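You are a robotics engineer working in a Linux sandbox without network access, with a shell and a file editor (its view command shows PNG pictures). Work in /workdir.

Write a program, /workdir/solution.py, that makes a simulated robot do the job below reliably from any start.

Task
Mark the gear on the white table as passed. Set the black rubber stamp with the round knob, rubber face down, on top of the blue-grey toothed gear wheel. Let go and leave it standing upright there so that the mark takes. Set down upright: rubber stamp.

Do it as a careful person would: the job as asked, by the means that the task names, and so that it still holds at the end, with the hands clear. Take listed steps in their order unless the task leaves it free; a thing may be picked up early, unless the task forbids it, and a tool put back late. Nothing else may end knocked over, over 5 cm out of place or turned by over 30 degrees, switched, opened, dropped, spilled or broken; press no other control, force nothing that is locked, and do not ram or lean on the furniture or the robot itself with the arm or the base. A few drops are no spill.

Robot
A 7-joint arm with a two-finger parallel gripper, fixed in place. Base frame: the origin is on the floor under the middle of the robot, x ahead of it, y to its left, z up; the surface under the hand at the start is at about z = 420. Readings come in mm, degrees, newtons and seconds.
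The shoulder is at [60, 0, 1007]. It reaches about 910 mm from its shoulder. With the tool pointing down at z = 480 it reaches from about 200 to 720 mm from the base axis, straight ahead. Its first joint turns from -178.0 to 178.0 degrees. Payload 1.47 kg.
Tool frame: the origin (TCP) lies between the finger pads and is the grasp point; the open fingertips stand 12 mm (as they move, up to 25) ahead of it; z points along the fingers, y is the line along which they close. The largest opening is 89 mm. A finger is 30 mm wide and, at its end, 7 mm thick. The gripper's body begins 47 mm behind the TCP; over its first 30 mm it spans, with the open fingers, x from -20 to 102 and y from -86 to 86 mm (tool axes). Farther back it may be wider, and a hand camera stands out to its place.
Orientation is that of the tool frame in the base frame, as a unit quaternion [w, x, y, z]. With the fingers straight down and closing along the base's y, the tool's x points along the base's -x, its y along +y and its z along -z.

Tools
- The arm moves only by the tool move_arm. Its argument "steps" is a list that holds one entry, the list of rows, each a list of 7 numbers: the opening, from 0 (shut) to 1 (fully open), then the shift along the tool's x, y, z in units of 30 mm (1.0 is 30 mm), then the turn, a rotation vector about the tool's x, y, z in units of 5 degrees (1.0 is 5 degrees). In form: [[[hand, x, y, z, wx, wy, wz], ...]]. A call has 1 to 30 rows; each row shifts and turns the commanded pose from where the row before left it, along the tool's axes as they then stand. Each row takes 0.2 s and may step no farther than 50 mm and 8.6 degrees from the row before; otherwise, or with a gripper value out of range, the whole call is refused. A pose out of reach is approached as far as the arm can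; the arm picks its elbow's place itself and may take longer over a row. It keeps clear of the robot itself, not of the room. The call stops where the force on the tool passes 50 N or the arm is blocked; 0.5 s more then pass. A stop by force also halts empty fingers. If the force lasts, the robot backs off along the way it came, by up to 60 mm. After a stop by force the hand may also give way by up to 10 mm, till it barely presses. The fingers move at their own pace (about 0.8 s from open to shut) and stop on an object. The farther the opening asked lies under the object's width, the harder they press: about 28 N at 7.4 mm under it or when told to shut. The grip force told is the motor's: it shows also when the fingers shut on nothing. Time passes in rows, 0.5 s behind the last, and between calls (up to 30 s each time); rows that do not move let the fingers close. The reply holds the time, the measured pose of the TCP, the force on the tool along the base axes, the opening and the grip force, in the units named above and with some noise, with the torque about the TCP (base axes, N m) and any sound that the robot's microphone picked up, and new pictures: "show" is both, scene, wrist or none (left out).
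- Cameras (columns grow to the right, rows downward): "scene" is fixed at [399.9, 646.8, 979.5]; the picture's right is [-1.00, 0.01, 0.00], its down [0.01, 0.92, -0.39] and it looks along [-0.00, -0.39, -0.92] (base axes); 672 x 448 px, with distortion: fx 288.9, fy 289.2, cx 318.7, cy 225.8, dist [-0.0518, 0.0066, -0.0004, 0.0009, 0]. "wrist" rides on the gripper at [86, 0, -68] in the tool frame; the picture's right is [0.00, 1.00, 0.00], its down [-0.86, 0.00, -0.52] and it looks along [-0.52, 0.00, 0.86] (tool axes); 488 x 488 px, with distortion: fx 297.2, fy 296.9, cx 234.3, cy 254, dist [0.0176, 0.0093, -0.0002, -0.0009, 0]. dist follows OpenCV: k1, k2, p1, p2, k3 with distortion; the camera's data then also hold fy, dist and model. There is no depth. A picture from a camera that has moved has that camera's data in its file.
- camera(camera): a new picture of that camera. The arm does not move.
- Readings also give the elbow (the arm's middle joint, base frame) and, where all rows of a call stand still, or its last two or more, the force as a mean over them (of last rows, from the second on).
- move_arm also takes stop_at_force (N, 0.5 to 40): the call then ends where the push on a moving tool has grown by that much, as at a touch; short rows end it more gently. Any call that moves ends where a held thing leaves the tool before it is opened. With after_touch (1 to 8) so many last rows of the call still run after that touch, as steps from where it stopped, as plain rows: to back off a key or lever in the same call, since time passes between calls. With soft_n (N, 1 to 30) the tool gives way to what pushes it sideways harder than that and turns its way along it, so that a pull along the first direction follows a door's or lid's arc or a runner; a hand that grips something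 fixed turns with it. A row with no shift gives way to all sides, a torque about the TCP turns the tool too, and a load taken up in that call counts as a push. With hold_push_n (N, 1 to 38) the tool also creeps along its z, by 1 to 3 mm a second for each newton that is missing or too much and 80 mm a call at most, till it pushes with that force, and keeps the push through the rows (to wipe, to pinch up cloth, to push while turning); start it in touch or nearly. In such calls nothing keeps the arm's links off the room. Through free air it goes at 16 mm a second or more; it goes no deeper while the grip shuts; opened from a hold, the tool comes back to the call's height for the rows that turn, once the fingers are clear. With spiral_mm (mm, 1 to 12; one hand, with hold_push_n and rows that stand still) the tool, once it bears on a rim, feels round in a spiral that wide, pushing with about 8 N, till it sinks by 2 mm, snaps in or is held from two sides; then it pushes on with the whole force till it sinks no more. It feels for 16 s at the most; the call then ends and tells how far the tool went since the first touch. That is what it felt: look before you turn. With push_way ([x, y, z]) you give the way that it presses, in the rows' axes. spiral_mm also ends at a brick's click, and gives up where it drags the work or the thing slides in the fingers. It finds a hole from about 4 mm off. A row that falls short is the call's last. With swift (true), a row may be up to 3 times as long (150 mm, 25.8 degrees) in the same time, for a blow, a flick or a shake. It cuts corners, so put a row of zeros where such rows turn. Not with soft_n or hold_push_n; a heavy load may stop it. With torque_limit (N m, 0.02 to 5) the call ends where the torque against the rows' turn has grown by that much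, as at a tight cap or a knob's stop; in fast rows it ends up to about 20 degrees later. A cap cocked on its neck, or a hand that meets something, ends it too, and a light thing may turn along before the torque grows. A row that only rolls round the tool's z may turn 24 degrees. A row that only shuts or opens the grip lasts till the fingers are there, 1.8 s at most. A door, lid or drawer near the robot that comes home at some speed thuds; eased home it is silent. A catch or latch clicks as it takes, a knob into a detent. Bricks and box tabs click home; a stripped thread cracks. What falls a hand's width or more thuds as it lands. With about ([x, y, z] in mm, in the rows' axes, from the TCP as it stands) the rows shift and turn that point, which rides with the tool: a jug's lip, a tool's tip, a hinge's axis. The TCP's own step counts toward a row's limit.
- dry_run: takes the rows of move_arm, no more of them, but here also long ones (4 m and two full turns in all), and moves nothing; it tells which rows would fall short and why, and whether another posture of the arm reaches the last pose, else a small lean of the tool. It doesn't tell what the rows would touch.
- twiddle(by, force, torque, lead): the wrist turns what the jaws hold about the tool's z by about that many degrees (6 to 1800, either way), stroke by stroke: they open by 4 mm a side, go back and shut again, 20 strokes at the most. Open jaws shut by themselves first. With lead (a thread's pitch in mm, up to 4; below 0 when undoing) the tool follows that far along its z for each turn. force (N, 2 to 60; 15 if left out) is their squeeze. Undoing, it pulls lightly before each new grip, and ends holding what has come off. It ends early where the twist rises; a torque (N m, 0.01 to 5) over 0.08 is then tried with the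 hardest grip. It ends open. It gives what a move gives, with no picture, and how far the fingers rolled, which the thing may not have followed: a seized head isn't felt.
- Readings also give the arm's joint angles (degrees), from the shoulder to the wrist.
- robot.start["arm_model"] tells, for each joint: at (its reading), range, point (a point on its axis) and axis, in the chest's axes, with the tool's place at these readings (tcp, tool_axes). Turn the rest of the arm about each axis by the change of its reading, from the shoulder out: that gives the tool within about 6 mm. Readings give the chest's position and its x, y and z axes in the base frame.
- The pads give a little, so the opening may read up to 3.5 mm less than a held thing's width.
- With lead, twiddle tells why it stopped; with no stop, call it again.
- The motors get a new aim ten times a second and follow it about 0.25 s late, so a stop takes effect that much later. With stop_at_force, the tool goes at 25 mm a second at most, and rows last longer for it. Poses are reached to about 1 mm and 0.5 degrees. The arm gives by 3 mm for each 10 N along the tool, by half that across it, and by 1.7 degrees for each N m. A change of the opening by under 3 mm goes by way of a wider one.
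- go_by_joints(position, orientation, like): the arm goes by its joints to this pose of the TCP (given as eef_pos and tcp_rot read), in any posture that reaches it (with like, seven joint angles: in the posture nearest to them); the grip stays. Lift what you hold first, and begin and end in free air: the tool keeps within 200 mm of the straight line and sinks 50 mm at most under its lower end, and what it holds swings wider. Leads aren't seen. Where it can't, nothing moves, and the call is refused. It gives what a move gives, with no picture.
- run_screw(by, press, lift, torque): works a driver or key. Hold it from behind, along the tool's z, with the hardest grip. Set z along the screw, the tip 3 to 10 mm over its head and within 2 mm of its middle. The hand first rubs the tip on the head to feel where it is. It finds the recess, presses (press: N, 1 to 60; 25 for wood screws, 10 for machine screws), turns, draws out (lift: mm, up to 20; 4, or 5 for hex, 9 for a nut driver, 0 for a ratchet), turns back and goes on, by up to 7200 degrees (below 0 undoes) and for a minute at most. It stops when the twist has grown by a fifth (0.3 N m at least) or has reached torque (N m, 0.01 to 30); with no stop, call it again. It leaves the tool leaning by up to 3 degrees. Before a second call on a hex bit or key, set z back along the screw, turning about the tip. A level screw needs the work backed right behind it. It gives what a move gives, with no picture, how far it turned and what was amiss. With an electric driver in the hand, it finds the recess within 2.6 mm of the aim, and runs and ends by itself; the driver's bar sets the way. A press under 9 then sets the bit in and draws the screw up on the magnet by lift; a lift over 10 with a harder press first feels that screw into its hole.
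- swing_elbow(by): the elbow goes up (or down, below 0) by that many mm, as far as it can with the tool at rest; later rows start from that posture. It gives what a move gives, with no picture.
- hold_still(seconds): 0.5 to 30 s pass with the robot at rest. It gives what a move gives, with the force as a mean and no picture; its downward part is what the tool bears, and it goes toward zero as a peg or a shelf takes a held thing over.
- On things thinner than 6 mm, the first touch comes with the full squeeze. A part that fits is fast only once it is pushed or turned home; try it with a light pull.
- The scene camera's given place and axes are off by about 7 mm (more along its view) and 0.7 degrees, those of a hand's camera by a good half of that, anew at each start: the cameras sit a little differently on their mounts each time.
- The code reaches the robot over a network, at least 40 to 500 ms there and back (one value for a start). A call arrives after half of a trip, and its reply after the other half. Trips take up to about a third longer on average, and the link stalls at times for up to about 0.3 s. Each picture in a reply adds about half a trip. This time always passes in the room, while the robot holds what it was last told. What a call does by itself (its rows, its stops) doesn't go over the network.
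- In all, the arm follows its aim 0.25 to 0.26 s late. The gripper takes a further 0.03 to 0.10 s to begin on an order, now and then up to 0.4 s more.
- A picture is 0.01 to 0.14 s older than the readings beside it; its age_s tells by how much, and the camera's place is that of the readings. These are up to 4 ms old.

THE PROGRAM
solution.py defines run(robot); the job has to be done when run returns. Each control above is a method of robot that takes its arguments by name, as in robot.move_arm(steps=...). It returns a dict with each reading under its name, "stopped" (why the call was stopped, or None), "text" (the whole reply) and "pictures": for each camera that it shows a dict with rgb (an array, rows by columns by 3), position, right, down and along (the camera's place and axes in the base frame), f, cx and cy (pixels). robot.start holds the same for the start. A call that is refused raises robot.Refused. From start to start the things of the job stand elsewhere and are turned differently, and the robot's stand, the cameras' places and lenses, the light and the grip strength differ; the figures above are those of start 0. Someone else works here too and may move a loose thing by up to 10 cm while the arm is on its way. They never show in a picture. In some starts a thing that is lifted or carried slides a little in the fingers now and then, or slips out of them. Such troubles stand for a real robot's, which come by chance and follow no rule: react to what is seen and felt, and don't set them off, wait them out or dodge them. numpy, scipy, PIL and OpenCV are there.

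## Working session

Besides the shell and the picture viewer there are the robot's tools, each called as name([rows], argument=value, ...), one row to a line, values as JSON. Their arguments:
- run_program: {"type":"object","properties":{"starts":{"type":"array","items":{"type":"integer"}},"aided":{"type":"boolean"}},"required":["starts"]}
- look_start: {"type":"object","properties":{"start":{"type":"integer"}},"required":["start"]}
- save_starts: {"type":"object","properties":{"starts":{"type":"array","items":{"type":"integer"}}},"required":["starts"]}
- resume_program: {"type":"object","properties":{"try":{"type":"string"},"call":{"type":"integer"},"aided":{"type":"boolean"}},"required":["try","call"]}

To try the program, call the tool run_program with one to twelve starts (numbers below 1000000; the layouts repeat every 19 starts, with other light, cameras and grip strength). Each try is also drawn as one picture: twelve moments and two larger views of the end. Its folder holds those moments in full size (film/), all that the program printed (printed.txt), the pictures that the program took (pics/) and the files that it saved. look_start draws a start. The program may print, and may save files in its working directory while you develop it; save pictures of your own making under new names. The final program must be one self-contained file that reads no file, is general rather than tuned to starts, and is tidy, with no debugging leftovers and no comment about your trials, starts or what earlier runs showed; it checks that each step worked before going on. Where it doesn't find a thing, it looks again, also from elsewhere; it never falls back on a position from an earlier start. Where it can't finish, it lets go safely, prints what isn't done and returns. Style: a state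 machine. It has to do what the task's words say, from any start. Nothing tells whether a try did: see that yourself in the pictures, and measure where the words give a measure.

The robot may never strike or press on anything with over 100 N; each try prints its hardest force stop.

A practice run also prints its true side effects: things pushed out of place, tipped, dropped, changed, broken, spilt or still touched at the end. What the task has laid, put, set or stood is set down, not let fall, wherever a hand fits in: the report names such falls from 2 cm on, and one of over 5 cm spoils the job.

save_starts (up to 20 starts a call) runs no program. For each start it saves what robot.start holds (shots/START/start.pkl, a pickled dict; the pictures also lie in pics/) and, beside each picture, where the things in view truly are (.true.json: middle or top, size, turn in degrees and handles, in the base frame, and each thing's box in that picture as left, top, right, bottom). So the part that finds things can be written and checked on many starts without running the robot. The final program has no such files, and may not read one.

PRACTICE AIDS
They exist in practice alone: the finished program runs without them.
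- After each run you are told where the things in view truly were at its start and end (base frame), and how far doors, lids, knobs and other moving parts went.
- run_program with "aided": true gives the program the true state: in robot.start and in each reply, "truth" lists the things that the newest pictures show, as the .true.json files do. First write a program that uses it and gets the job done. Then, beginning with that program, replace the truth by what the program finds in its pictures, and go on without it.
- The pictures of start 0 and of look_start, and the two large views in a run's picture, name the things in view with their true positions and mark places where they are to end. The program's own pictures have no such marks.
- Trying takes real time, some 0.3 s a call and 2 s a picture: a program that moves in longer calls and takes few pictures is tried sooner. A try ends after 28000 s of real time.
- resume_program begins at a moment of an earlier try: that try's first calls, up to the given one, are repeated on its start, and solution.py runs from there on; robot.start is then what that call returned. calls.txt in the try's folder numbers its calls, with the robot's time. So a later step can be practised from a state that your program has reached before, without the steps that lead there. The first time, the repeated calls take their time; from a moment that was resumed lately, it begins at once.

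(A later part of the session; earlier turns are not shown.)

```bash
cd /workdir && ls && wc -l src/* dev/*.py && cat build.sh && cat src/a_geometry.py
```

```text
build.sh
dev
pics
runs
shots
solution.py
src
start0
   81 src/a_geometry.py
  344 src/b_vision.py
  110 src/c_arm.py
  312 src/d_job.py
   14 dev/c1.py
   14 dev/c2.py
   64 dev/calib.py
   19 dev/common.py
   15 dev/crops.py
   12 dev/d1.py
   80 dev/explore_aided.py
   10 dev/mont.py
   26 dev/reach_main.py
   35 dev/replay.py
   17 dev/scn_drop.py
   10 dev/sheet.py
   14 dev/slides.py
   19 dev/summ.py
   32 dev/t_close.py
   26 dev/t_false.py
   22 dev/t_follow.py
   20 dev/t_hand.py
   23 dev/t_one.py
   24 dev/t_scene.py
   46 dev/vis0.py
   68 dev/wrap.py
 1457 total
#!/bin/bash
# build.sh [extra dev files]: concatenates the sources into solution.py
cd /workdir && cat src/a_geometry.py src/b_vision.py src/c_arm.py src/d_job.py "$@" > solution.py && python -c "import ast;ast.parse(open('solution.py').read())" && wc -l solution.py
"""Stand the rubber stamp upright on the hub of the gear wheel.

The stamp and the gear are found by fitting their outlines to camera pictures.
A state machine looks, grips, carries, sets down and checks each step.
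Lengths are in mm, angles in degrees, forces in N, places in the base frame.
"""
from dataclasses import dataclass
from enum import Enum, auto
from itertools import cycle, islice, product
from typing import Callable

import cv2
import numpy as np
from scipy.spatial.transform import Rotation

TABLE_Z = 420.0                       # rough table height; close views measure it
HUB_HEIGHT = 26.0                     # top of the gear's hub over the table
KNOB = np.array([0.0, 0.0, 60.0])     # middle of the knob, from the middle of the rubber face
BLOCK = np.array([0.0, 0.0, 8.0])     # middle of the block that bears the rubber
KNOB_WIDTH = 31.0
UP = np.array([0.0, 0.0, 1.0])


# ---------------------------------------------------------------- geometry

def turn(vector):
    """Rotation matrix of a rotation vector."""
    return Rotation.from_rotvec(vector, degrees=True).as_matrix()


def turn_vector(matrix):
    return Rotation.from_matrix(matrix).as_rotvec(degrees=True)


def wrap(angle):
    return (angle + 180.0) % 360.0 - 180.0


def azimuth(point):
    return float(np.degrees(np.arctan2(point[1], point[0])))


def radius(point):
    return float(np.hypot(point[0], point[1]))


def polar(angle, distance, height=0.0):
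    return turn(angle * UP) @ [distance, 0.0, height]


def at_height(point, height):
    return np.array([point[0], point[1], height])


@dataclass(frozen=True)
class Pose:
    axes: np.ndarray
    origin: np.ndarray

    def place(self, points):
        return points @ self.axes.T + self.origin

    def __matmul__(self, other):
        return Pose(self.axes @ other.axes, self.place(other.origin))

    def inverse(self):
        return Pose(self.axes.T, -self.axes.T @ self.origin)

    def shifted(self, shift):
        return Pose(self.axes, self.origin + shift)

    def turned(self, vector, pivot):
        rotation = turn(vector)
        return Pose(rotation @ self.axes, rotation @ (self.origin - pivot) + pivot)

    @property
    def tilt(self):
        """Angle between the pose's z and the vertical."""
        return float(np.degrees(np.arccos(np.clip(self.axes[2, 2], -1.0, 1.0))))
```

```bash
cd /workdir && cat src/b_vision.py
```

```text
# ---------------------------------------------------------------- shapes

@dataclass(frozen=True)
class Shape:
    """A union of convex parts that shows dark against the table in one channel of a picture."""
    parts: list
    channel: str
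    pivot: np.ndarray
    trusted: Callable = lambda points: np.ones(len(points), bool)
    notch: float = 0.0                # notches up to this width are bridged in the outline


def lathe(*rings, sides=24):
    angles = np.linspace(0.0, 2 * np.pi, sides, endpoint=False)
    return np.array([(r * np.cos(a), r * np.sin(a), z) for z, r in rings for a in angles])


def slab(*layers):
    return np.array([(i * x, j * y, z) for z, x, y in layers for i in (-1, 1) for j in (-1, 1)])


def stamp_parts():
    """The dark parts of the stamp: the white label on one long side is left out of the block."""
    block = slab((0, 28.5, 12.5), (4.7, 30.7, 11.8), (4.7, 27.5, 15), (13.7, 30.7, 11.8),
                 (13.7, 27.5, 15), (14.3, 28.8, 13.1))
    behind_label = np.minimum(block, [np.inf, 6.0, np.inf])
    above_label = np.maximum(block, [-np.inf, -np.inf, 13.0])
    beside_label = np.maximum(block, [26.3, -np.inf, -np.inf])
    neck = lathe((13, 7.5), (41, 7.5))
    knob = lathe((41, 7.8), (50, 12.4), (58, 15.8), (67, 14.6), (72.8, 12.6), (78, 0))
    return [behind_label, above_label, beside_label, beside_label * [-1, 1, 1], neck, knob]


STAMP = Shape(parts=stamp_parts(), channel="light", pivot=KNOB)
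GEAR = Shape(parts=[lathe((0, 50.4), (22.5, 50.4), sides=48)],
             channel="warm", pivot=np.zeros(3), notch=9.0)


def open_fingers(opening):
    """The ends of both open fingers, in the tool frame."""
    pad = [(x, -0.4, z) for x in (-13.2, 13.2) for z in (10.4, -22)]
    back = [(15.3, y, z) for y in (1.6, 7.4) for z in (10.8, -22)]
    finger = np.array(pad + back) + [0, opening / 2, 0]
    return Shape(parts=[finger, finger * [1, -1, 1]], channel="light", pivot=np.zeros(3),
                 trusted=lambda p: (p[:, 2] > 2) | ((p[:, 2] > -18) & (p[:, 0] < -13)))


def hand_parts(opening):
    """Convex parts that enclose the fingers and their links, in the tool frame."""
    half, tip = opening / 2, np.interp(opening, [0, 31, 60, 89], [26, 24, 20, 12.5])
    finger = [(x, half + y, tip - z) for x in (-15, 17) for y, z in ((-1.5, 0), (9, 0), (-1.5, 40), (14, 40))]
    link = [(x, y, z) for x in (-15, 19)
            for y, z in ((half + 3, tip - 36), (half + 24, tip - 36), (14, -60), (70, -60))]
    return [np.array(part) * [1, side, 1] for part in (finger, link) for side in (-1, 1)]


# ---------------------------------------------------------------- pictures

class Picture:
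    """A camera's picture, scaled so that the white table is about 1 in each channel.

    doubt is how far the camera may be from its given place; shift corrects that place.
    """

    def __init__(self, shot, doubt, shift=0.0):
        self.doubt = doubt
        self.position = np.asarray(shot["position"], float) + shift
        self.axes = np.array([shot["right"], shot["down"], shot["along"]], float)
        self.focal = np.array([shot["f"], shot.get("fy", shot["f"])])
        self.centre = np.array([shot["cx"], shot["cy"]])
        self.distortion = shot.get("dist", np.zeros(5))
        rgb = cv2.GaussianBlur(np.asarray(shot["rgb"], np.float32), (0, 0), 0.7)
        low, high = np.percentile(rgb[..., 0], [85, 98])
        white = np.median(rgb[(rgb[..., 0] >= low) & (rgb[..., 0] <= high)], axis=0)
        red, green, blue = cv2.split(rgb / np.maximum(white, 1))
        self.channels = {"light": np.maximum(green, blue),
                         "warm": np.maximum(2 * red - blue, 0),
                         "blue": (blue + 0.03) / (red + 0.03)}

    def project(self, points):
        local = (points - self.position) @ self.axes.T
        depth = np.maximum(local[..., 2], 1e-3)
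        x, y = np.clip(local[..., 0] / depth, -2, 2), np.clip(local[..., 1] / depth, -2, 2)
        k1, k2, p1, p2, k3 = self.distortion
        r2 = x * x + y * y
        gain = 1 + r2 * (k1 + r2 * (k2 + r2 * k3))
        bent = np.stack([x * gain + 2 * p1 * x * y + p2 * (r2 + 2 * x * x),
                         y * gain + p1 * (r2 + 2 * y * y) + 2 * p2 * x * y], axis=-1)
        return bent * self.focal + self.centre

    def scale(self, point):
        """Pixels per mm at a point."""
        return self.focal[0] / max((point - self.position) @ self.axes[2], 50.0)

    def sample(self, channel, pixels):
        """Values at a 2-D array of pixels; NaN outside the picture."""
        return cv2.remap(self.channels[channel], pixels.astype(np.float32), None, cv2.INTER_LINEAR,
                         borderMode=cv2.BORDER_CONSTANT, borderValue=np.nan)

    def hide(self, parts):
        """Blank what these convex parts cover."""
        covered = np.zeros(self.channels["light"].shape, np.uint8)
        for part in parts:
            cv2.fillConvexPoly(covered, cv2.convexHull(np.round(self.project(part)).astype(np.int32)), 1)
        for channel in self.channels.values():
            channel[covered > 0] = np.nan

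    def along_ray(self, point, height):
        """The point at that height on the line of sight through a point."""
        ray = point - self.position
        return self.position + ray * (height - self.position[2]) / ray[2]


# ---------------------------------------------------------------- outline fitting

FAR_FIRST, NEAR_ONLY = (9, 6, 4, 3, 2, 2), (3, 2, 2)     # how far edges are sought, round by round


@dataclass(frozen=True)
class Fit:
    pose: Pose
    hits: float                       # share of the outline that lies on an edge
    misses: float                     # share that the picture contradicts
    blueness: float                   # blue over red just inside the outline

    @property
    def score(self):
        return self.hits - self.misses


def outline(picture, shape, pose):
    """Points of the shape that lie on its outline, with their pixels and outward normals."""
    spacing = max(2.0 * picture.scale(pose.origin), 1.5)
    hulls = []
    for part in shape.parts:
        pixels = picture.project(pose.place(part))
        order = cv2.convexHull(pixels.astype(np.float32), returnPoints=False)[:, 0]
        sides = np.roll(pixels[order], -1, axis=0) - pixels[order]
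        lengths = np.hypot(*sides.T) + 1e-9
        hulls.append((part[order], pixels[order], sides[:, ::-1] * [1, -1] / lengths[:, None], lengths))
    found = []
    for index, (corners, pixels, normals, lengths) in enumerate(hulls):
        ends = np.cumsum(lengths)
        marks = np.arange(spacing / 2, ends[-1], spacing)
        side = np.searchsorted(ends, marks)
        share = ((ends[side] - marks) / lengths[side])[:, None]
        after = (side + 1) % len(lengths)
        points = corners[side] * share + corners[after] * (1 - share)
        spots = pixels[side] * share + pixels[after] * (1 - share)
        keep = shape.trusted(points)
        for other, (_, other_pixels, other_normals, _) in enumerate(hulls):
            beyond = (spots @ other_normals.T - (other_pixels * other_normals).sum(1)).max(1)
            keep &= beyond > (0.1 if other < index else -0.1)
        found.append((points[keep], spots[keep], normals[side][keep]))
    return [np.vstack(column) for column in zip(*found)]


def profiles(picture, shape, pose, pixels, normals, offsets):
    """The shape's channel across the outline, at the given offsets in pixels."""
    across = pixels[:, None] + normals[:, None] * offsets[:, None]
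    tangents = normals[:, None, ::-1] * [1, -1] * shape.notch * picture.scale(pose.origin)
    shares = np.linspace(-0.5, 0.5, 7) if shape.notch else [0.0]
    return np.min([picture.sample(shape.channel, across + s * tangents) for s in shares], axis=0)


def find_edges(picture, shape, pose, pixels, normals, reach):
    """Offset of the best dark-to-light edge on each normal, and whether it is a clear one."""
    offsets = np.arange(-reach - 2.5, reach + 2.75, 0.5)
    values = profiles(picture, shape, pose, pixels, normals, offsets)
    slope = np.nan_to_num(values[:, 6:-2] - values[:, 2:-6])
    offsets = offsets[4:-4]
    best = 1 + np.argmax((slope * (1 - 0.4 * (offsets / reach) ** 2))[:, 1:-1], axis=1)
    rows = np.arange(len(best))
    before, peak, after = (slope[rows, best + k] for k in (-1, 0, 1))
    vertex = 0.5 * (before - after) / np.minimum(before - 2 * peak + after, -1e-6)
    inside, outside = values[rows, best], values[rows, best + 8]
    clear = (outside - inside > 0.08) & (inside < 0.78 * outside)
    return offsets[best] + 0.5 * np.clip(vertex, -1, 1), clear


def judge(picture, shape, pose):
    """How well the picture bears out the shape at this pose."""
    points, pixels, normals = outline(picture, shape, pose)
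    if len(points) < 12:
        return Fit(pose, 0.0, 1.0, 0.0)
    scale = picture.scale(pose.place(shape.pivot))
    tolerance = max(1.1 * scale, 1.0) + (0.6 if shape.notch else 0.0)
    offsets, clear = find_edges(picture, shape, pose, pixels, normals, 2.5 * tolerance)
    hit = clear & (np.abs(offsets) < tolerance)
    inside, outside = profiles(picture, shape, pose, pixels, normals, np.array([-1.0, 2.0]) * tolerance).T
    miss = ~hit & ((inside > 0.6) | (outside > 0.75))
    tint = picture.sample("blue", (pixels - normals * 8 * scale)[:, None])[hit, 0]
    tint = tint[np.isfinite(tint)]
    return Fit(pose, hit.mean(), miss.mean(), float(np.median(tint)) if len(tint) else 0.0)


def refine(picture, shape, guess, play, reaches=FAR_FIRST):
    """Pull a guessed pose onto the picture's edges.

    play is how far the guess may be off: the shift along and the turn about the base's x, y, z.
    """
    pivot = guess.place(shape.pivot)
    change, pose = np.zeros(6), guess
    stiffness = 1 / (np.square(play) + np.square([picture.doubt] * 3 + [1e-3] * 3))
    for reach in reaches:
        points, pixels, normals = outline(picture, shape, pose)
        if len(points) < 12:
            break
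        reach = max(reach * picture.scale(pivot), 2.0)
        offsets, clear = find_edges(picture, shape, pose, pixels, normals, reach)
        places = pose.place(points)
        arms = np.radians(places - pose.place(shape.pivot))
        motions = [*np.eye(3), *(np.cross(axis, arms) for axis in np.eye(3))]
        level = picture.project(places)
        jacobian = np.stack([((picture.project(places + 0.1 * motion) - level) * normals).sum(1) / 0.1
                             for motion in motions], axis=1)
        step = np.zeros(6)
        for _ in range(3):
            weights = 0.25 * clear / (1 + ((offsets - jacobian @ step) / (0.4 * reach)) ** 2) ** 2
            weighted = jacobian.T * weights
            step = np.linalg.solve(weighted @ jacobian + np.diag(stiffness),
                                   weighted @ offsets - stiffness * change)
        change += step
        pose = guess.turned(change[3:], pivot).shifted(change[:3])
    return judge(picture, shape, pose)


def rough_match(picture, shape, pose, span=10):
    """The contrast across a guessed outline after the best shift within span, and the shifted pose."""
    points, pixels, normals = outline(picture, shape, pose)
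    if len(points) < 12:
        return -1.0, pose
    pivot = pose.place(shape.pivot)
    line = range(-span, span + 1, 5)
    shifts = np.array([(x, y, 0.0) for x in line for y in line])
    moved = pixels[:, None] + picture.project(pivot + shifts) - picture.project(pivot)
    margin = normals[:, None] * max(3.5 * picture.scale(pivot), 1.5)
    contrast = picture.sample(shape.channel, moved + margin) - picture.sample(shape.channel, moved - margin)
    contrast = np.nan_to_num(contrast).mean(axis=0)
    return contrast.max(), pose.shifted(shifts[contrast.argmax()])


def dark_spots(picture, channel, height, size, count):
    """Places within reach, at that height, where a dark spot of that radius shows on a light ground."""
    cell = size / 4
    line = np.arange(-900, 900, cell)
    grid = np.dstack([*np.meshgrid(line, line), np.full((len(line),) * 2, height)])
    plan = np.nan_to_num(picture.sample(channel, picture.project(grid)), nan=0.6)
    distance = np.hypot(*np.mgrid[-8:9, -8:9])
    disc, ring = distance <= 3, (distance >= 5.5) & (distance <= 8)
    middle, around = (cv2.filter2D(plan, -1, mask / mask.sum()) for mask in (disc, ring))
    contrast = around - middle
    peaks = (contrast == cv2.dilate(contrast, np.ones((5, 5)))) & (contrast > 0.12)
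    peaks &= np.abs(np.hypot(grid[..., 0], grid[..., 1]) - 575) < 325
    return grid[peaks][np.argsort(-contrast[peaks])[:count]]


# ---------------------------------------------------------------- finding the things

GEAR_PLAY = np.array([40.0, 40.0, 4.0, 0.0, 0.0, 0.0])
STAMP_PLAY = np.array([40.0, 40.0, 6.0, 2.0, 2.0, 30.0])
GRIP_PLAY = np.array([3.0, 3.0, 4.0, 3.0, 3.0, 6.0])
HALF_TURN = Pose(turn(180 * UP), np.zeros(3))
SURE = 0.8                            # a fit with this score ends a search

# How the stamp may rest: its turn from upright, and the height of its lowest point over the table.
PLAIN_RESTS = [([0, 0, 0], 0), ([0, 0, 0], HUB_HEIGHT), ([89, 0, 0], 0), ([0, 107, 0], 0)]
PROPPED_RESTS = [([20, 0, 0], 5), ([0, 20, 0], 0), ([0, 45, 0], 0), ([65, 0, 0], 0),
                 ([110, 0, 0], 0), ([89, 0, 0], 20)]


def best_of(fits):
    return max(fits, key=lambda fit: fit.score, default=None)


def find_gear(picture, table, expected=None, least_hits=0.68):
    """The gear's pose (origin under its middle), or None."""
    guesses = [Pose(np.eye(3), at_height(spot, table))
               for spot in dark_spots(picture, GEAR.channel, table + 15, 45, 6)]
    guesses = [rough_match(picture, GEAR, guess, span=25)[1] for guess in guesses]
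    guesses += [expected] if expected else []
    fits = [refine(picture, GEAR, guess, GEAR_PLAY) for guess in guesses]
    best = best_of(fit for fit in fits if fit.hits > least_hits and fit.misses < 0.1 and 1.15 < fit.blueness < 2.7)
    return best and best.pose


def lowest_point(stamp):
    return stamp.place(np.vstack(STAMP.parts))[:, 2].min()


def stamp_guesses(picture, table, rests):
    """The poses in these rests that best match the picture's dark spots."""
    matches = []
    spots = dark_spots(picture, STAMP.channel, table + 35, 16, 8)
    for lean, height in rests:
        for heading in range(0, 360 if any(lean) else 180, 30):
            rest = Pose(turn(heading * UP) @ turn(lean), np.zeros(3))
            rest = rest.shifted((table + height - lowest_point(rest)) * UP)
            for anchor, spot in product((rest.place(KNOB), rest.place(BLOCK)), spots):
                guess = rest.shifted(picture.along_ray(spot, anchor[2]) - anchor)
                matches.append(rough_match(picture, STAMP, guess))
    return [guess for _, guess in sorted(matches, key=lambda match: -match[0])[:12]]


def fit_stamp(picture, guess):
    """Fits near a guess, with the label on either side."""
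    near = best_of(refine(picture, STAMP, guess, STAMP_PLAY, reaches) for reaches in (FAR_FIRST, NEAR_ONLY)).pose
    fits = [refine(picture, STAMP, pose, STAMP_PLAY, NEAR_ONLY) for pose in (near, near @ HALF_TURN)]
    return [fit for fit in fits if fit.misses < 0.2 and fit.blueness < 1.9]


def find_stamp(picture, table, expected=None):
    """The stamp's pose (origin in the middle of its rubber face), or None.

    Less of its outline has to show if it is just where it was expected.
    """
    def plausible(fit):
        as_expected = expected and np.linalg.norm(fit.pose.place(KNOB) - expected.place(KNOB)) < 10
        return fit.hits > (0.5 if as_expected else 0.72)

    best = best_of(filter(plausible, fit_stamp(picture, expected))) if expected else None
    for rests in (PLAIN_RESTS, PROPPED_RESTS):
        if best and best.score > SURE:
            break
        fits = [fit for guess in stamp_guesses(picture, table, rests) for fit in fit_stamp(picture, guess)]
        best = best_of(filter(plausible, fits + ([best] if best else [])))
    return best and best.pose


def follow_held_stamp(picture, expected, closing_axis):
    """The held stamp's pose: the expected one, unless it clearly shows to have slid in the fingers."""
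    kept = refine(picture, STAMP, expected, GRIP_PLAY / 4, NEAR_ONLY)
    ahead = np.cross(closing_axis, UP)
    guesses = [expected.turned(angle * closing_axis, expected.place(KNOB)).shifted(x * ahead + z * UP)
               for angle, x, z in product((-18, -9, 0, 9, 18), (-7, 0, 7), (-7, 0, 7))]
    fits = [refine(picture, STAMP, guess, GRIP_PLAY, NEAR_ONLY) for guess in guesses]
    slid = max(fits, key=lambda fit: fit.score - 0.005 * np.linalg.norm(fit.pose.origin - expected.origin))
    return slid.pose if slid.score > kept.score + 0.08 else expected


def camera_error(shot, tool, opening):
    """How far the wrist camera sits from its given place (tool axes), told by the open fingers."""
    fit = refine(Picture(shot, 0.0), open_fingers(opening), tool, np.array([6.0, 6.0, 6.0, 0.0, 0.0, 0.0]))
    return tool.axes.T @ (tool.origin - fit.pose.origin) if fit.score > SURE else None
```

```bash
cd /workdir && cat src/c_arm.py
```

```text
# ---------------------------------------------------------------- the arm

FINGERS_DOWN = np.diag([1.0, -1.0, -1.0])
ROW_SHIFT, ROW_TURN, ROWS_PER_CALL = 30.0, 5.0, 30


def attitude(heading, lean=0.0):
    """Tool axes with the camera toward heading, and the fingers leaning that way from straight down."""
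    return turn(heading * UP) @ turn([0.0, -lean, 0.0]) @ FINGERS_DOWN


def to_cylinder(pose):
    """A tool pose as azimuth, radius, height, twist from the radial heading, and swing from the vertical."""
    _, _, z, w = Rotation.from_matrix(pose.axes @ FINGERS_DOWN).as_quat()
    heading, angle = np.degrees(2 * np.arctan2(z, w)), azimuth(pose.origin)
    swing = turn_vector(turn(-heading * UP) @ pose.axes @ FINGERS_DOWN)
    return np.array([angle, radius(pose.origin), pose.origin[2], wrap(heading - angle), *swing])


def from_cylinder(values):
    return Pose(turn((values[0] + values[3]) * UP) @ turn(values[4:]) @ FINGERS_DOWN, polar(*values[:3]))


class Arm:
    """Moves the tool on arcs round the robot's column, and keeps the newest readings."""

    def __init__(self, robot):
        self.robot = robot
        self.readings = robot.start
        self.opening = 1.0

    @property
    def tool(self):
        w, x, y, z = self.readings["tcp_rot"]
        return Pose(Rotation.from_quat([x, y, z, w]).as_matrix(), np.array(self.readings["eef_pos"], float))

    @property
    def width(self):
        return self.readings["grip_width"]

    @property
    def holding(self):
        return self.opening == 0.0 and self.width > 8 and self.readings["gripper_force"] > 8

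    def rows(self, goals, step, turn_step):
        """Rows through the goals, on a way that keeps the wrist off the end of its last joint."""
        pose, here = self.tool, to_cylinder(self.tool)
        roll = self.readings["joint angles"][6]
        here[3] = wrap(here[3] + roll) - roll
        rows = []
        for goal in goals:
            way = to_cylinder(goal) - here
            way[0] = wrap(way[0])
            length = np.linalg.norm([np.radians(way[0]) * (here[1] + max(way[1], 0)), way[1], way[2]])
            angle = np.linalg.norm([way[0] + way[3], *way[4:]])
            count = int(max(length / step, angle / turn_step)) + 1
            for _ in range(count):
                here = here + way / count
                change = pose.inverse() @ from_cylinder(here)
                rows.append([self.opening, *(change.origin / ROW_SHIFT).tolist(),
                             *(turn_vector(change.axes) / ROW_TURN).tolist()])
                pose = pose @ change
        return rows

    def can_reach(self, *goals):
        return not self.robot.dry_run(steps=[self.rows(goals, 100.0, 20.0)]).get("would fall short")

    def move(self, goal, step=35.0, **options):
        """Go to the goal; tells whether the tool got there without a stop."""
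        rows = self.rows([goal], step, 7.5)
        for first in range(0, len(rows), ROWS_PER_CALL):
            part = rows[first:first + ROWS_PER_CALL]
            self.readings = self.robot.move_arm(steps=[part], show="none", **options)
            if self.readings["stopped"] or "out of reach" in self.readings["text"]:
                break
        error = self.tool.inverse() @ goal
        there = np.linalg.norm(error.origin) < 8 and np.linalg.norm(turn_vector(error.axes)) < 4
        return there and not self.readings["stopped"]

    def stay(self, rows=1, show="none"):
        self.readings = self.robot.move_arm(steps=[[[self.opening] + [0.0] * 6] * rows], show=show)

    def set_opening(self, opening):
        self.opening = opening
        self.stay(rows=3)


class Eyes:
    """Takes pictures, and corrects the wrist camera's place by where it sees the open fingers."""

    def __init__(self, arm):
        self.arm = arm
        self.errors = []

    def look(self, camera="wrist"):
        self.arm.stay(show=camera)
        shot, tool = self.arm.readings["pictures"][camera], self.arm.tool
        if camera == "scene":
            return Picture(shot, doubt=12.0)
        error = camera_error(shot, tool, self.arm.width) if self.arm.opening == 1.0 else None
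        if error is not None:
            self.errors.append(error)
        if self.errors:
            picture = Picture(shot, doubt=0.0, shift=tool.axes @ np.median(self.errors, axis=0))
        else:
            picture = Picture(shot, doubt=4.0)
        picture.hide([tool.place(part) for part in hand_parts(self.arm.width)])
        return picture
```

```bash
cd /workdir && cat src/d_job.py
```

```text
# ---------------------------------------------------------------- the job

TRAVEL_HEIGHT = 180.0                 # TCP over the table: clear of all things, and good for looking
CLEAR_HEIGHT = 290.0                  # TCP over the table for a wide view, and at the end
CARRY_HEIGHT = 45.0                   # the carried stamp's lowest point over the table
FINGER_HEIGHT = 31.0                  # TCP over the table at which shut fingers still clear it
CENTRED = 8.0                         # the stamp stands flat if it is this near the hub's middle
TOUCH = 3.0
MAX_SETBACKS = 12

# Where to look for things: the camera, and the azimuth to which the hand goes first.
VIEWS = [("wrist", None), ("scene", None), ("wrist", 20), ("wrist", 55), ("scene", None),
         ("wrist", 90), ("wrist", -15), ("wrist", -50)]


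class State(Enum):
    SURVEY = auto()
    INSPECT_GEAR = auto()
    INSPECT_STAMP = auto()
    DESCEND = auto()
    GRIP = auto()
    LIFT = auto()
    CARRY = auto()
    ALIGN = auto()
    SET_DOWN = auto()
    VERIFY = auto()
    WITHDRAW = auto()
    SET_ASIDE = auto()
    RECOVER = auto()
    GIVE_UP = auto()
    END = auto()


class Setback(Exception):
    """A step did not work."""


def lean_for(distance):
    """The outward lean of the fingers with which the arm reaches that far."""
    return float(np.clip((distance - 660) / 4, 0, 30))


def stands_on(stamp, gear):
    foot, knob = stamp.origin - gear.origin, stamp.place(KNOB) - gear.origin
    return max(radius(foot), radius(knob)) < CENTRED and abs(foot[2] - HUB_HEIGHT) < 10


class Job:
    """Each state is the method of its name: it returns the next state, or raises Setback."""

    def __init__(self, robot):
        self.arm = Arm(robot)
        self.eyes = Eyes(self.arm)
        self.views = cycle(VIEWS)
        self.table = TABLE_Z
        self.gear = None              # poses where last seen; None while unknown
        self.stamp = None
        self.held = None              # the stamp's pose in the tool frame, while it is gripped
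        self.grip_axes = None
        self.clear_spot = None        # where the stamp stood at first

    # ---- states

    def survey(self):
        """Find roughly what is unknown, from one view after another."""
        for camera, angle in islice(self.views, len(VIEWS)):
            if angle is not None:
                self.travel(Pose(attitude(angle, 25), polar(angle, 540, self.table + CLEAR_HEIGHT)))
            picture = self.eyes.look(camera)
            self.gear = self.gear or find_gear(picture, self.table)
            self.stamp = self.stamp or find_stamp(picture, self.table)
            if self.gear and self.stamp:
                return State.INSPECT_GEAR
        raise Setback(f"the {'stamp' if self.gear else 'gear'} is nowhere to be seen")

    def inspect_gear(self):
        self.hover(self.gear.origin)
        self.gear = find_gear(self.eyes.look(), self.table, self.gear)
        if not self.gear:
            raise Setback("the gear is not where it was seen")
        self.table = self.gear.origin[2]
        return State.INSPECT_STAMP

    def inspect_stamp(self):
        """See how the stamp rests, and choose a grip that the arm can reach."""
        self.hover(self.stamp.place(KNOB))
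        self.see_stamp()
        if self.clear_spot is None:
            self.clear_spot = self.stamp.origin
        for self.grip_axes in self.possible_grips():
            if self.arm.can_reach(self.grip_pose(110), self.grip_pose(0)):
                return State.DESCEND
        raise Setback("the stamp is out of reach")

    def descend(self):
        """Bring the open fingers round the knob, looking again on the way."""
        self.go(self.grip_pose(110))
        for clearance in (55, 0, 0, 0):
            self.go(self.grip_pose(clearance), step=10, stop_at_force=2 * TOUCH)
            self.see_stamp()
            error = np.linalg.norm(self.grip_pose(clearance).origin - self.arm.tool.origin)
            if error > 15:
                raise Setback("the stamp has moved")
            if clearance == 0 and error < 4:
                return State.GRIP
        raise Setback("the fingers do not settle round the knob")

    def grip(self):
        self.arm.set_opening(0.0)
        if not self.arm.holding or abs(self.arm.width - KNOB_WIDTH) > 4:
            raise Setback("the fingers did not close on the knob")
        held = self.arm.tool.inverse() @ self.stamp
        self.held = held.shifted([0.0, -held.place(KNOB)[1], 0.0])
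        return State.LIFT

    def lift(self):
        """Raise the stamp just over the other things; go on to the gear if this grip allows it."""
        rise = max(self.table + CARRY_HEIGHT - lowest_point(self.carried), 0.0)
        self.go(self.arm.tool.shifted(rise * UP), step=12)
        if self.gear and -15 < self.held_lean < 45 and self.arm.can_reach(*self.way_down(self.gear.origin)):
            return State.CARRY
        return State.SET_ASIDE

    def carry(self):
        self.go(self.bearing(self.gear.origin, CARRY_HEIGHT), step=16)
        return State.ALIGN

    def align(self):
        """Centre the rubber face over the hub, as the camera sees both now."""
        for _ in range(6):
            self.see_gear_and_held_stamp()
            offset = radius(self.carried.origin - self.gear.origin)
            if offset < 2.5 and self.carried.tilt < 3:
                return State.SET_DOWN
            self.go(self.bearing(self.gear.origin, CARRY_HEIGHT), step=16)
        raise Setback("the stamp does not settle over the hub")

    def set_down(self):
        self.touch_down(HUB_HEIGHT)
        self.see_gear_and_held_stamp()
        if radius(self.carried.origin - self.gear.origin) > CENTRED - 2:
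            raise Setback("the stamp is off the hub's middle")
        self.let_go()
        return State.VERIFY

    def verify(self):
        """With the hand clear, see that the stamp stays upright on the hub."""
        spot = self.gear.origin
        for back in (0, 70):
            self.hover(polar(azimuth(spot), radius(spot) - back))
            self.arm.stay(rows=5)
            picture = self.eyes.look()
            gear, stamp = find_gear(picture, self.table, self.gear), find_stamp(picture, self.table, self.stamp)
            if gear and stamp and stands_on(stamp, gear):
                return State.WITHDRAW
        self.gear, self.stamp = gear, stamp
        raise Setback("the stamp is not seen upright on the hub")

    def withdraw(self):
        self.arm.move(Pose(self.arm.tool.axes, at_height(self.arm.tool.origin, self.table + CLEAR_HEIGHT)))
        print("Done: the stamp stands upright on the gear.")
        return State.END

    def set_aside(self):
        """Put the stamp on the table, to grip it anew: upright if this grip allows it."""
        self.go(next((way[0] for way in self.ways_aside() if self.arm.can_reach(*way)), self.arm.tool), step=16)
        self.touch_down(0.0)
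        self.let_go()
        return State.INSPECT_GEAR if self.gear else State.SURVEY

    def recover(self):
        """Go on from what the hand holds and what is still known."""
        self.arm.stay(rows=2)
        if self.held and self.arm.holding:
            return State.LIFT
        self.let_go()
        return State.INSPECT_STAMP if self.gear and self.stamp else State.SURVEY

    def give_up(self):
        print("Not done: the stamp could not be seen to stand upright on the gear.")
        if self.held and self.arm.holding:
            self.feel_down(-10.0)
        self.let_go()
        return State.END

    # ---- motions

    def go(self, goal, **options):
        arrived = self.arm.move(goal, **options)
        self.check_grip()
        if not arrived:
            raise Setback(self.arm.readings["stopped"] or "the arm does not reach that far")

    def rise(self):
        tool = self.arm.tool
        if tool.origin[2] < self.table + TRAVEL_HEIGHT - 15:
            self.go(Pose(tool.axes, at_height(tool.origin, self.table + TRAVEL_HEIGHT)), step=20)

    def travel(self, goal):
        self.rise()
        self.go(goal)

    def hover(self, point):
        angle, distance = azimuth(point), np.clip(radius(point), 350, 780)
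        self.travel(Pose(attitude(angle, lean_for(distance)), polar(angle, distance, self.table + TRAVEL_HEIGHT)))

    def feel_down(self, height):
        """Lower the held stamp toward that height over the table, as far as the first touch."""
        drop = lowest_point(self.carried) - self.table - height
        self.arm.move(self.arm.tool.shifted(-drop * UP), step=2, stop_at_force=TOUCH)

    def touch_down(self, height):
        self.feel_down(height - 10)
        self.check_grip()
        if not self.arm.readings["stopped"] or lowest_point(self.carried) > self.table + height + 12:
            raise Setback("the stamp does not touch down where it should")

    def let_go(self):
        if self.held:
            self.stamp, self.held = self.carried, None
        self.arm.set_opening(1.0)
        if self.arm.width < 80:
            raise Setback("the fingers do not open")
        self.rise()

    # ---- senses

    def check_grip(self):
        if self.held and not self.arm.holding:
            raise Setback("the stamp has slipped out of the fingers")

    def see_stamp(self):
        self.stamp = find_stamp(self.eyes.look(), self.table, self.stamp)
        if not self.stamp:
            raise Setback("the stamp is not where it was seen")

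    def see_gear_and_held_stamp(self):
        picture, tool = self.eyes.look(), self.arm.tool
        self.check_grip()
        self.held = tool.inverse() @ follow_held_stamp(picture, self.carried, tool.axes[:, 1])
        self.gear = find_gear(picture, self.table, self.gear, least_hits=0.45)
        if not self.gear:
            self.gear = find_gear(self.eyes.look("scene"), self.table)
            raise Setback("the gear is not under the stamp")

    # ---- poses

    @property
    def carried(self):
        return self.arm.tool @ self.held

    @property
    def held_lean(self):
        """The lean of the fingers at which the held stamp is upright."""
        return np.degrees(np.arctan2(self.held.axes[0, 2], -self.held.axes[2, 2]))

    def possible_grips(self):
        """Tool axes for gripping the knob, the better ones first."""
        knob, tilt = self.stamp.place(KNOB), self.stamp.tilt
        lean = lean_for(max(radius(knob), radius(self.gear.origin) + 35))
        if tilt > 35:
            toward_foot = azimuth(self.stamp.origin - knob)
            yield attitude(toward_foot, 0.56 * tilt)
            yield attitude(toward_foot + 180, -25)
            yield attitude(toward_foot, 0)
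            yield attitude(toward_foot + 180, lean)
        for more in (0, 10, 20):
            yield attitude(azimuth(knob), lean + more)

    def grip_pose(self, clearance):
        """The tool at the knob, drawn back as far as the table demands, and raised by clearance."""
        knob = self.stamp.place(KNOB)
        back = UP - self.grip_axes[:, 2]
        rise = max(2.0, self.table + FINGER_HEIGHT - knob[2])
        return Pose(self.grip_axes, knob + back * rise / back[2] + clearance * UP)

    def bearing(self, spot, height, twist=0.0):
        """The tool pose that holds the stamp upright at that height over a spot of the table."""
        up = self.held.axes[:, 2]
        ahead = np.cross([0.0, -1.0, 0.0], up)
        ahead /= np.linalg.norm(ahead)
        axes = turn((azimuth(spot) + twist) * UP) @ np.array([ahead, np.cross(up, ahead), up])
        return Pose(axes, at_height(spot, self.table + height) - axes @ self.held.origin)

    def way_down(self, spot, height=HUB_HEIGHT, twist=0.0):
        return [self.bearing(spot, CARRY_HEIGHT, twist), self.bearing(spot, height - 10, twist)]

    def ways_aside(self):
        """Ways to stand the held stamp on the clear spot; failing these, to lay it nearer and turned."""
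        if -52 < self.held_lean < 85:
            for twist in (0, 45, -45, 90, -90, 135, -135):
                yield self.way_down(self.clear_spot, 0.0, twist)
        tool = self.arm.tool
        for angle in (90, -90):
            turned = tool.turned(angle * UP, tool.origin).shifted(polar(azimuth(tool.origin), -60))
            yield [turned, turned.shifted(-(CARRY_HEIGHT + 10) * UP)]


def run(robot):
    job, state, setbacks = Job(robot), State.SURVEY, 0
    while state is not State.END:
        try:
            state = getattr(job, state.name.lower())()
        except (Setback, robot.Refused) as reason:
            print(f"{state.name}: {reason}")
            setbacks += 1
            if state is State.GIVE_UP:
                state = State.END
            else:
                state = State.RECOVER if setbacks <= MAX_SETBACKS else State.GIVE_UP
```

```bash
cd /workdir && cat dev/wrap.py dev/scn_drop.py dev/t_follow.py dev/summ.py dev/slides.py dev/replay.py dev/common.py; ls runs
```

```text
# ================= development wrapper =================
import pickle, time
_run = run
_LOG = []
_STATE = ['']
_FITS = []


class _Robot:
    def __init__(s, r):
        s.r = r; s.start = r.start; s.Refused = r.Refused
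        _LOG.append(dict(r.start, state='start'))

    def dry_run(s, **k):
        d = s.r.dry_run(**k)
        if d.get('would fall short'): _p('   dry: short')
        return d

    def move_arm(s, **k):
        r = s.r.move_arm(**k)
        _LOG.append(dict(r, state=_STATE[0]))
        T = {t['name']: t for t in r.get('truth', [])}; t = T.get('rubber stamp'); g = T.get('drive gear')
        _p('  ', r['clock'], len(k['steps'][0]), k.get('show', '')[:1], np.round(r['eef_pos']).astype(int), 'w', r['grip_width'], r['gripper_force'], 'F', r['contact_force'],
           'q', np.round(r['joint angles']).astype(int), t and ('S', t['centre'], t['yaw'], t['tilt']) or '', g and ('G', g['centre']) or '', (r['stopped'] or '')[:60], 'SHORT' if 'out of reach' in r['text'] else '',
           [l for l in r['text'].split('\n') if 'sound' in l or 'heard' in l] or '')
        return r


def _p(*a):
    print(*a, file=_TRACE, flush=True)


def _spy(name, shape, dz):
    f = globals()[name]
    def g(picture, *a, **k):
        a = a + tuple(k.values())
        t = time.time(); pose = f(picture, *a); t = time.time() - t
        if pose is None: _p('      ', name, None, '%.1fs' % t)
        else:
            j = judge(picture, shape, pose)
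            _p('      ', name, pose.place(np.array([0, 0, dz])).round(1), 'yaw %.0f tilt %.1f h%.2f m%.2f b%.2f %.1fs' % (azimuth(pose.axes[:, 0]), pose.tilt, j.hits, j.misses, j.blueness, t),
               'SLID' if name.startswith('follow') and pose is not a[0] else '')
        _LOG[-1].setdefault('fits', []).append((name, None if pose is None else (pose.axes, pose.origin), picture.position, [(x.axes, x.origin) if isinstance(x, Pose) else x for x in a]))
        return pose
    globals()[name] = g


def _state(name):
    f = getattr(Job, name)
    def g(self):
        _STATE[0] = name; _p(name.upper())
        try: return f(self)
        except Exception as e: _p('!!', repr(e)); raise
    setattr(Job, name, g)


def run(robot):
    global _TRACE
    _TRACE = open('trace.txt', 'w'); np.set_printoptions(suppress=True)
    _spy('find_gear', GEAR, 13); _spy('find_stamp', STAMP, 39); _spy('follow_held_stamp', STAMP, 39)
    for s in State:
        if s is not State.END: _state(s.name.lower())
    try:
        globals().get('_dev_run', _run)(_Robot(robot))
    finally:
        pickle.dump(_LOG, open('log.pkl', 'wb'))


def _dev_run(robot):
    rng = np.random.default_rng(int(abs(robot.start['pictures']['scene']['position'][0]) * 1000))
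    def once(self):
        Job.carry = carry
        goal = self.bearing(self.gear.origin, CARRY_HEIGHT)
        d = rng.uniform(22, 72)
        u = at_height(self.arm.tool.origin - goal.origin, 0); u /= np.linalg.norm(u)
        _p('DEV DROP at', d)
        self.go(goal.shifted(u * (d + 12)), step=16)
        self.arm.opening = 0.6
        self.arm.move(goal.shifted(u * (d - 14)), step=14)
        raise Setback('dev drop')
    carry = Job.carry
    Job.carry = once
    _run(robot)
import sys; sys.argv+=['x','x']
src=open('/workdir/dev/replay.py').read()
exec(src[:src.index('def one(d)')])
def one(d):
    out=[]; rng=np.random.default_rng(int(d.split('start')[1]))
    for k,r in enumerate(pickle.load(open(d+'/log.pkl','rb'))):
        for name,res,pos,args in r.get('fits',[]):
            if name!='follow_held_stamp': continue
            cam,shot,pic=picture_of(r,pos); exp=Pose(*args[0]); ax=args[1]
            t={t['name']:t for t in r['truth']}['rubber stamp']; foot=np.array(t['centre'])-[0,0,39]
            true=Pose(exp.axes,foot); ah=np.cross(ax,UP)
            for kind,e in (('real',exp),('shift',true.shifted(rng.uniform(-10,10)*ah+rng.uniform(-10,10)*UP)),('tilt',true.turned(rng.choice([-1,1])*rng.uniform(6,20)*ax,true.place(KNOB))),('yaw',true.turned(rng.choice([-1,1])*rng.uniform(5,20)*UP,true.place(KNOB)))):
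                p=follow_held_stamp(pic,e,ax)
                out.append((kind,d[14:],k,radius(e.origin-foot),radius(p.origin-foot),p.origin[2]-foot[2],p.tilt,p is not e))
    return out
if __name__=='__main__':
    ds=sorted(sum([glob.glob(f'/workdir/runs/{a}_*') for a in sys.argv[1].split(',')],[]))
    with Pool(2) as P: res=sum(P.map(one,ds),[])
    for kind in('real','shift','tilt','yaw'):
        v=np.array([r[3:] for r in res if r[0]==kind],float); print(kind,len(v),'changed',v[:,4].mean().round(2))
        for n,c in zip(('xy before','xy after','|z|','tilt'),np.abs(v.T)): print('   ',n,np.percentile(c,[50,90,97,100]).round(1))
        print('   worst',[(r[1],r[2],round(r[3]),round(r[4])) for r in sorted([r for r in res if r[0]==kind],key=lambda r:-r[4])[:4]])
import sys,glob,re,pickle,numpy as np
for d in sorted(sum([glob.glob(f'/workdir/runs/{a}_*') for a in sys.argv[1:]],[])):
    try: L=pickle.load(open(d+'/log.pkl','rb'))
    except Exception as e: print(d,'no log'); continue
    T={}; moved=[]; slides=[]; ref=None
    for r in L:
        now={t['name']:t for t in r.get('truth',[])}
        for n,t in now.items():
            if n in T and n in('drive gear','ink pad') and np.linalg.norm(np.subtract(t['centre'],T[n]['centre']))>2: moved.append((n[:5],r['state'],np.subtract(t['centre'],T[n]['centre'])[:2].tolist()))
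            if n in T and n=='rubber stamp' and r['grip_width']>80 and r['state'] in('inspect_gear','inspect_stamp','descend','survey','verify') and np.linalg.norm(np.subtract(t['centre'],T[n]['centre']))>3: moved.append(('stamp',r['state'],np.subtract(t['centre'],T[n]['centre']).tolist()))
        T.update(now); s=now.get('rubber stamp')
        if s and r['gripper_force']>8 and r['grip_width']>8:
            rel=np.array(s['centre'])-r['eef_pos']
            if r['state']=='grip': ref=rel
            elif ref is not None and r['state'] in('align','set_down') and r.get('pictures') and (np.linalg.norm(rel-ref)>4.5 or s['tilt']>3): slides.append(((rel-ref).round().tolist(),s['tilt'],r['grip_width']))
    tr=open(d+'/trace.txt').read()
    mh={k:min([float(x) for x in re.findall(k+r' \[.*? h([\d.]+)',tr)[1:]] or [9]) for k in('find_gear','find_stamp')}
    s,g=T.get('rubber stamp'),T.get('drive gear')
    print(d[14:],s and g and (np.subtract(s['centre'],g['centre']).tolist(),s['tilt']),'minhits',list(mh.values()),'None',tr.count('None'),'SLID',tr.count('SLID'),'SHORT',tr.count('SHORT'),[x[11:60] for x in re.findall('!! .*',tr)],moved or '',slides[:2] or '')
import sys,glob,pickle,numpy as np
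from scipy.spatial.transform import Rotation as Ro
n=0
for d in sorted(sum([glob.glob(f'/workdir/runs/{a}_*') for a in sys.argv[1:]],[])):
    ref=None
    for r in pickle.load(open(d+'/log.pkl','rb')):
        s={t['name']:t for t in r.get('truth',[])}.get('rubber stamp')
        if not(s and r['gripper_force']>8 and r['grip_width']>8): ref=None; continue
        q=r['tcp_rot']; R=Ro.from_quat([*q[1:],q[0]]).as_matrix(); rel=R.T@(np.array(s['centre'])-r['eef_pos']); yaw=s['yaw']-np.degrees(np.arctan2(-R[0,1],R[1,1]))
        if ref is None: n+=1
        elif s['tilt']<30 and ref[2]<30 and (np.linalg.norm(rel-ref[0])>2.6 or abs((yaw-ref[1]+180)%360-180)>2.6 or abs(s['tilt']-ref[2])>2):
            print(d[14:],r.get('state'),r['clock'],(rel-ref[0]).round(1),'yaw',round((yaw-ref[1]+180)%360-180),'tilt',ref[2],s['tilt'],'w',ref[3],r['grip_width'])
        ref=(rel,yaw,s['tilt'],r['grip_width'])
print(n,'grips')
"""Replays the logged finder calls with the present vision code. usage: replay.py 'runglobs' finder [threshold]"""
exec(open('/workdir/dev/common.py').read())
from multiprocessing import Pool
np.set_printoptions(suppress=True,linewidth=200)
def picture_of(r,pos):
    cam=list(r['pictures'])[0]; shot=r['pictures'][cam]; tl=toolpose(r); sh=pos-np.array(shot['position'])
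    if cam=='scene': return cam,shot,Picture(shot,12)
    pic=Picture(shot,0 if np.abs(sh).max()>1e-6 else 4,sh); pic.hide([tl.place(p) for p in hand_parts(r['grip_width'])]); return cam,shot,pic
def one(d):
    out=[]
    for k,r in enumerate(pickle.load(open(d+'/log.pkl','rb'))):
        for name,res,pos,args in r.get('fits',[]):
            if name!=FINDER: continue
            cam,shot,pic=picture_of(r,pos); args=[Pose(*a) if isinstance(a,tuple) else a for a in args]
            S,dz,nm=(GEAR,13,'drive gear') if 'gear' in name else (STAMP,39,'rubber stamp')
            t={t['name']:t for t in r.get('truth',[])}.get(nm)
            t0=time.time(); p=globals()[name](pic,*args); t0=time.time()-t0
            if p is None:
                if t and r['state']!='survey': out.append((d[14:],k,r['state'],cam,None,None,0,1,t['tilt'],t0,cv2.resize(shot['rgb'],(400,400))))
                continue
            j=judge(pic,S,p); e=p.place(np.array([0,0,dz]))-t['centre'] if t else np.zeros(3)*np.nan; et=p.tilt-t['tilt'] if t else np.nan
            bad=j.score<THR or (r['state']!='survey' and (np.linalg.norm(e)>6 or abs(et)>5)) or np.linalg.norm(e)>45
            im=draw(shot,pic,[(S,p)],half=int(np.clip(75*pic.scale(p.origin),40,130)),z=3,text=f'{d[14:]} {r["state"]} {fs(j)} e{np.linalg.norm(e):.0f}') if bad else None
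            out.append((d[14:],k,r['state'],cam,e,et,j.hits,j.misses,t['tilt'] if t else 0,t0,im))
    return out
FINDER=sys.argv[2]; THR=float(sys.argv[3]) if len(sys.argv)>3 else .72
if __name__=='__main__':
    ds=sorted(sum([glob.glob(f'/workdir/runs/{a}_*') for a in sys.argv[1].split(',')],[]))
    with Pool(4) as P: res=sum(P.map(one,ds),[])
    st={}; ims=[]
    for d,k,s,cam,e,et,h,m,tilt,t,im in res:
        if im is not None: ims.append(im); print(d,k,s,cam,None if e is None else e.round(1),None if et is None else round(et,1),'h%.2f m%.2f'%(h,m),'tilt',tilt)
        if e is not None and np.isfinite(et): st.setdefault((s,cam,'lying' if tilt>35 else 'up'),[]).append([np.hypot(*e[:2]),e[2],abs(et),h,m,t])
    for k,v in sorted(st.items()): print(k,len(v),'xy,z,tilt,h,m,t:',*[np.percentile(c,[0,50,100]).round(2) for c in np.array(v).T])
    if ims: sheet(ims[:16])
import pickle,glob,json,time,sys
exec(open('/workdir/src/a_geometry.py').read()+open('/workdir/src/b_vision.py').read())
def toolpose(r):
    q=r['tcp_rot']; return Pose(Rotation.from_quat([*q[1:],q[0]]).as_matrix(),np.array(r['eef_pos']))
def draw(shot,pic,items,z=2,half=100,c=None,text=''):
    uvs=[outline(pic,s,p)[1] for s,p in items]
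    if c is None: uv=np.vstack(uvs); c=(uv.min(0)+uv.max(0))/2
    c=np.round(np.array(c,float))
    im=cv2.getRectSubPix(shot['rgb'],(2*half+1,2*half+1),tuple(c.tolist())); im=(255*(im/255.)**.7).astype(np.uint8)
    im=cv2.resize(im,None,fx=z,fy=z,interpolation=cv2.INTER_CUBIC)
    for uv,col in zip(uvs,[(255,0,0),(255,255,0),(0,255,0)]):
        for q in (uv-c+half+.5)*z-.5: cv2.circle(im,tuple(np.round(q).astype(int).tolist()),1,col,-1)
    cv2.putText(im,text,(3,14),0,.45,(255,0,0),1)
    return im
def sheet(ims,cols=4,out='/workdir/dev/m.png'):
    ims=[cv2.resize(i,(400,400)) for i in ims]
    while len(ims)%cols: ims.append(ims[0]*0)
    cv2.imwrite(out,np.vstack([np.hstack(ims[k:k+cols]) for k in range(0,len(ims),cols)])[:,:,::-1])
def fs(f): return 'None' if f is None else f'h{f.hits:.2f} m{f.misses:.2f} b{f.blueness:.2f}'
002_start4
003_start0
003_start1
003_start16
003_start5
004_start0
004_start10
004_start11
004_start12
004_start16
004_start2
004_start3
004_start4
004_start6
004_start7
004_start8
004_start9
007_start0
008_start13
008_start14
008_start15
009_start17
009_start18
009_start19
009_start20
009_start21
009_start22
009_start23
009_start24
009_start25
009_start26
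009_start27
009_start28
010_start29
010_start30
010_start31
010_start32
010_start33
010_start34
010_start35
010_start36
010_start37
010_start38
010_start39
010_start40
```

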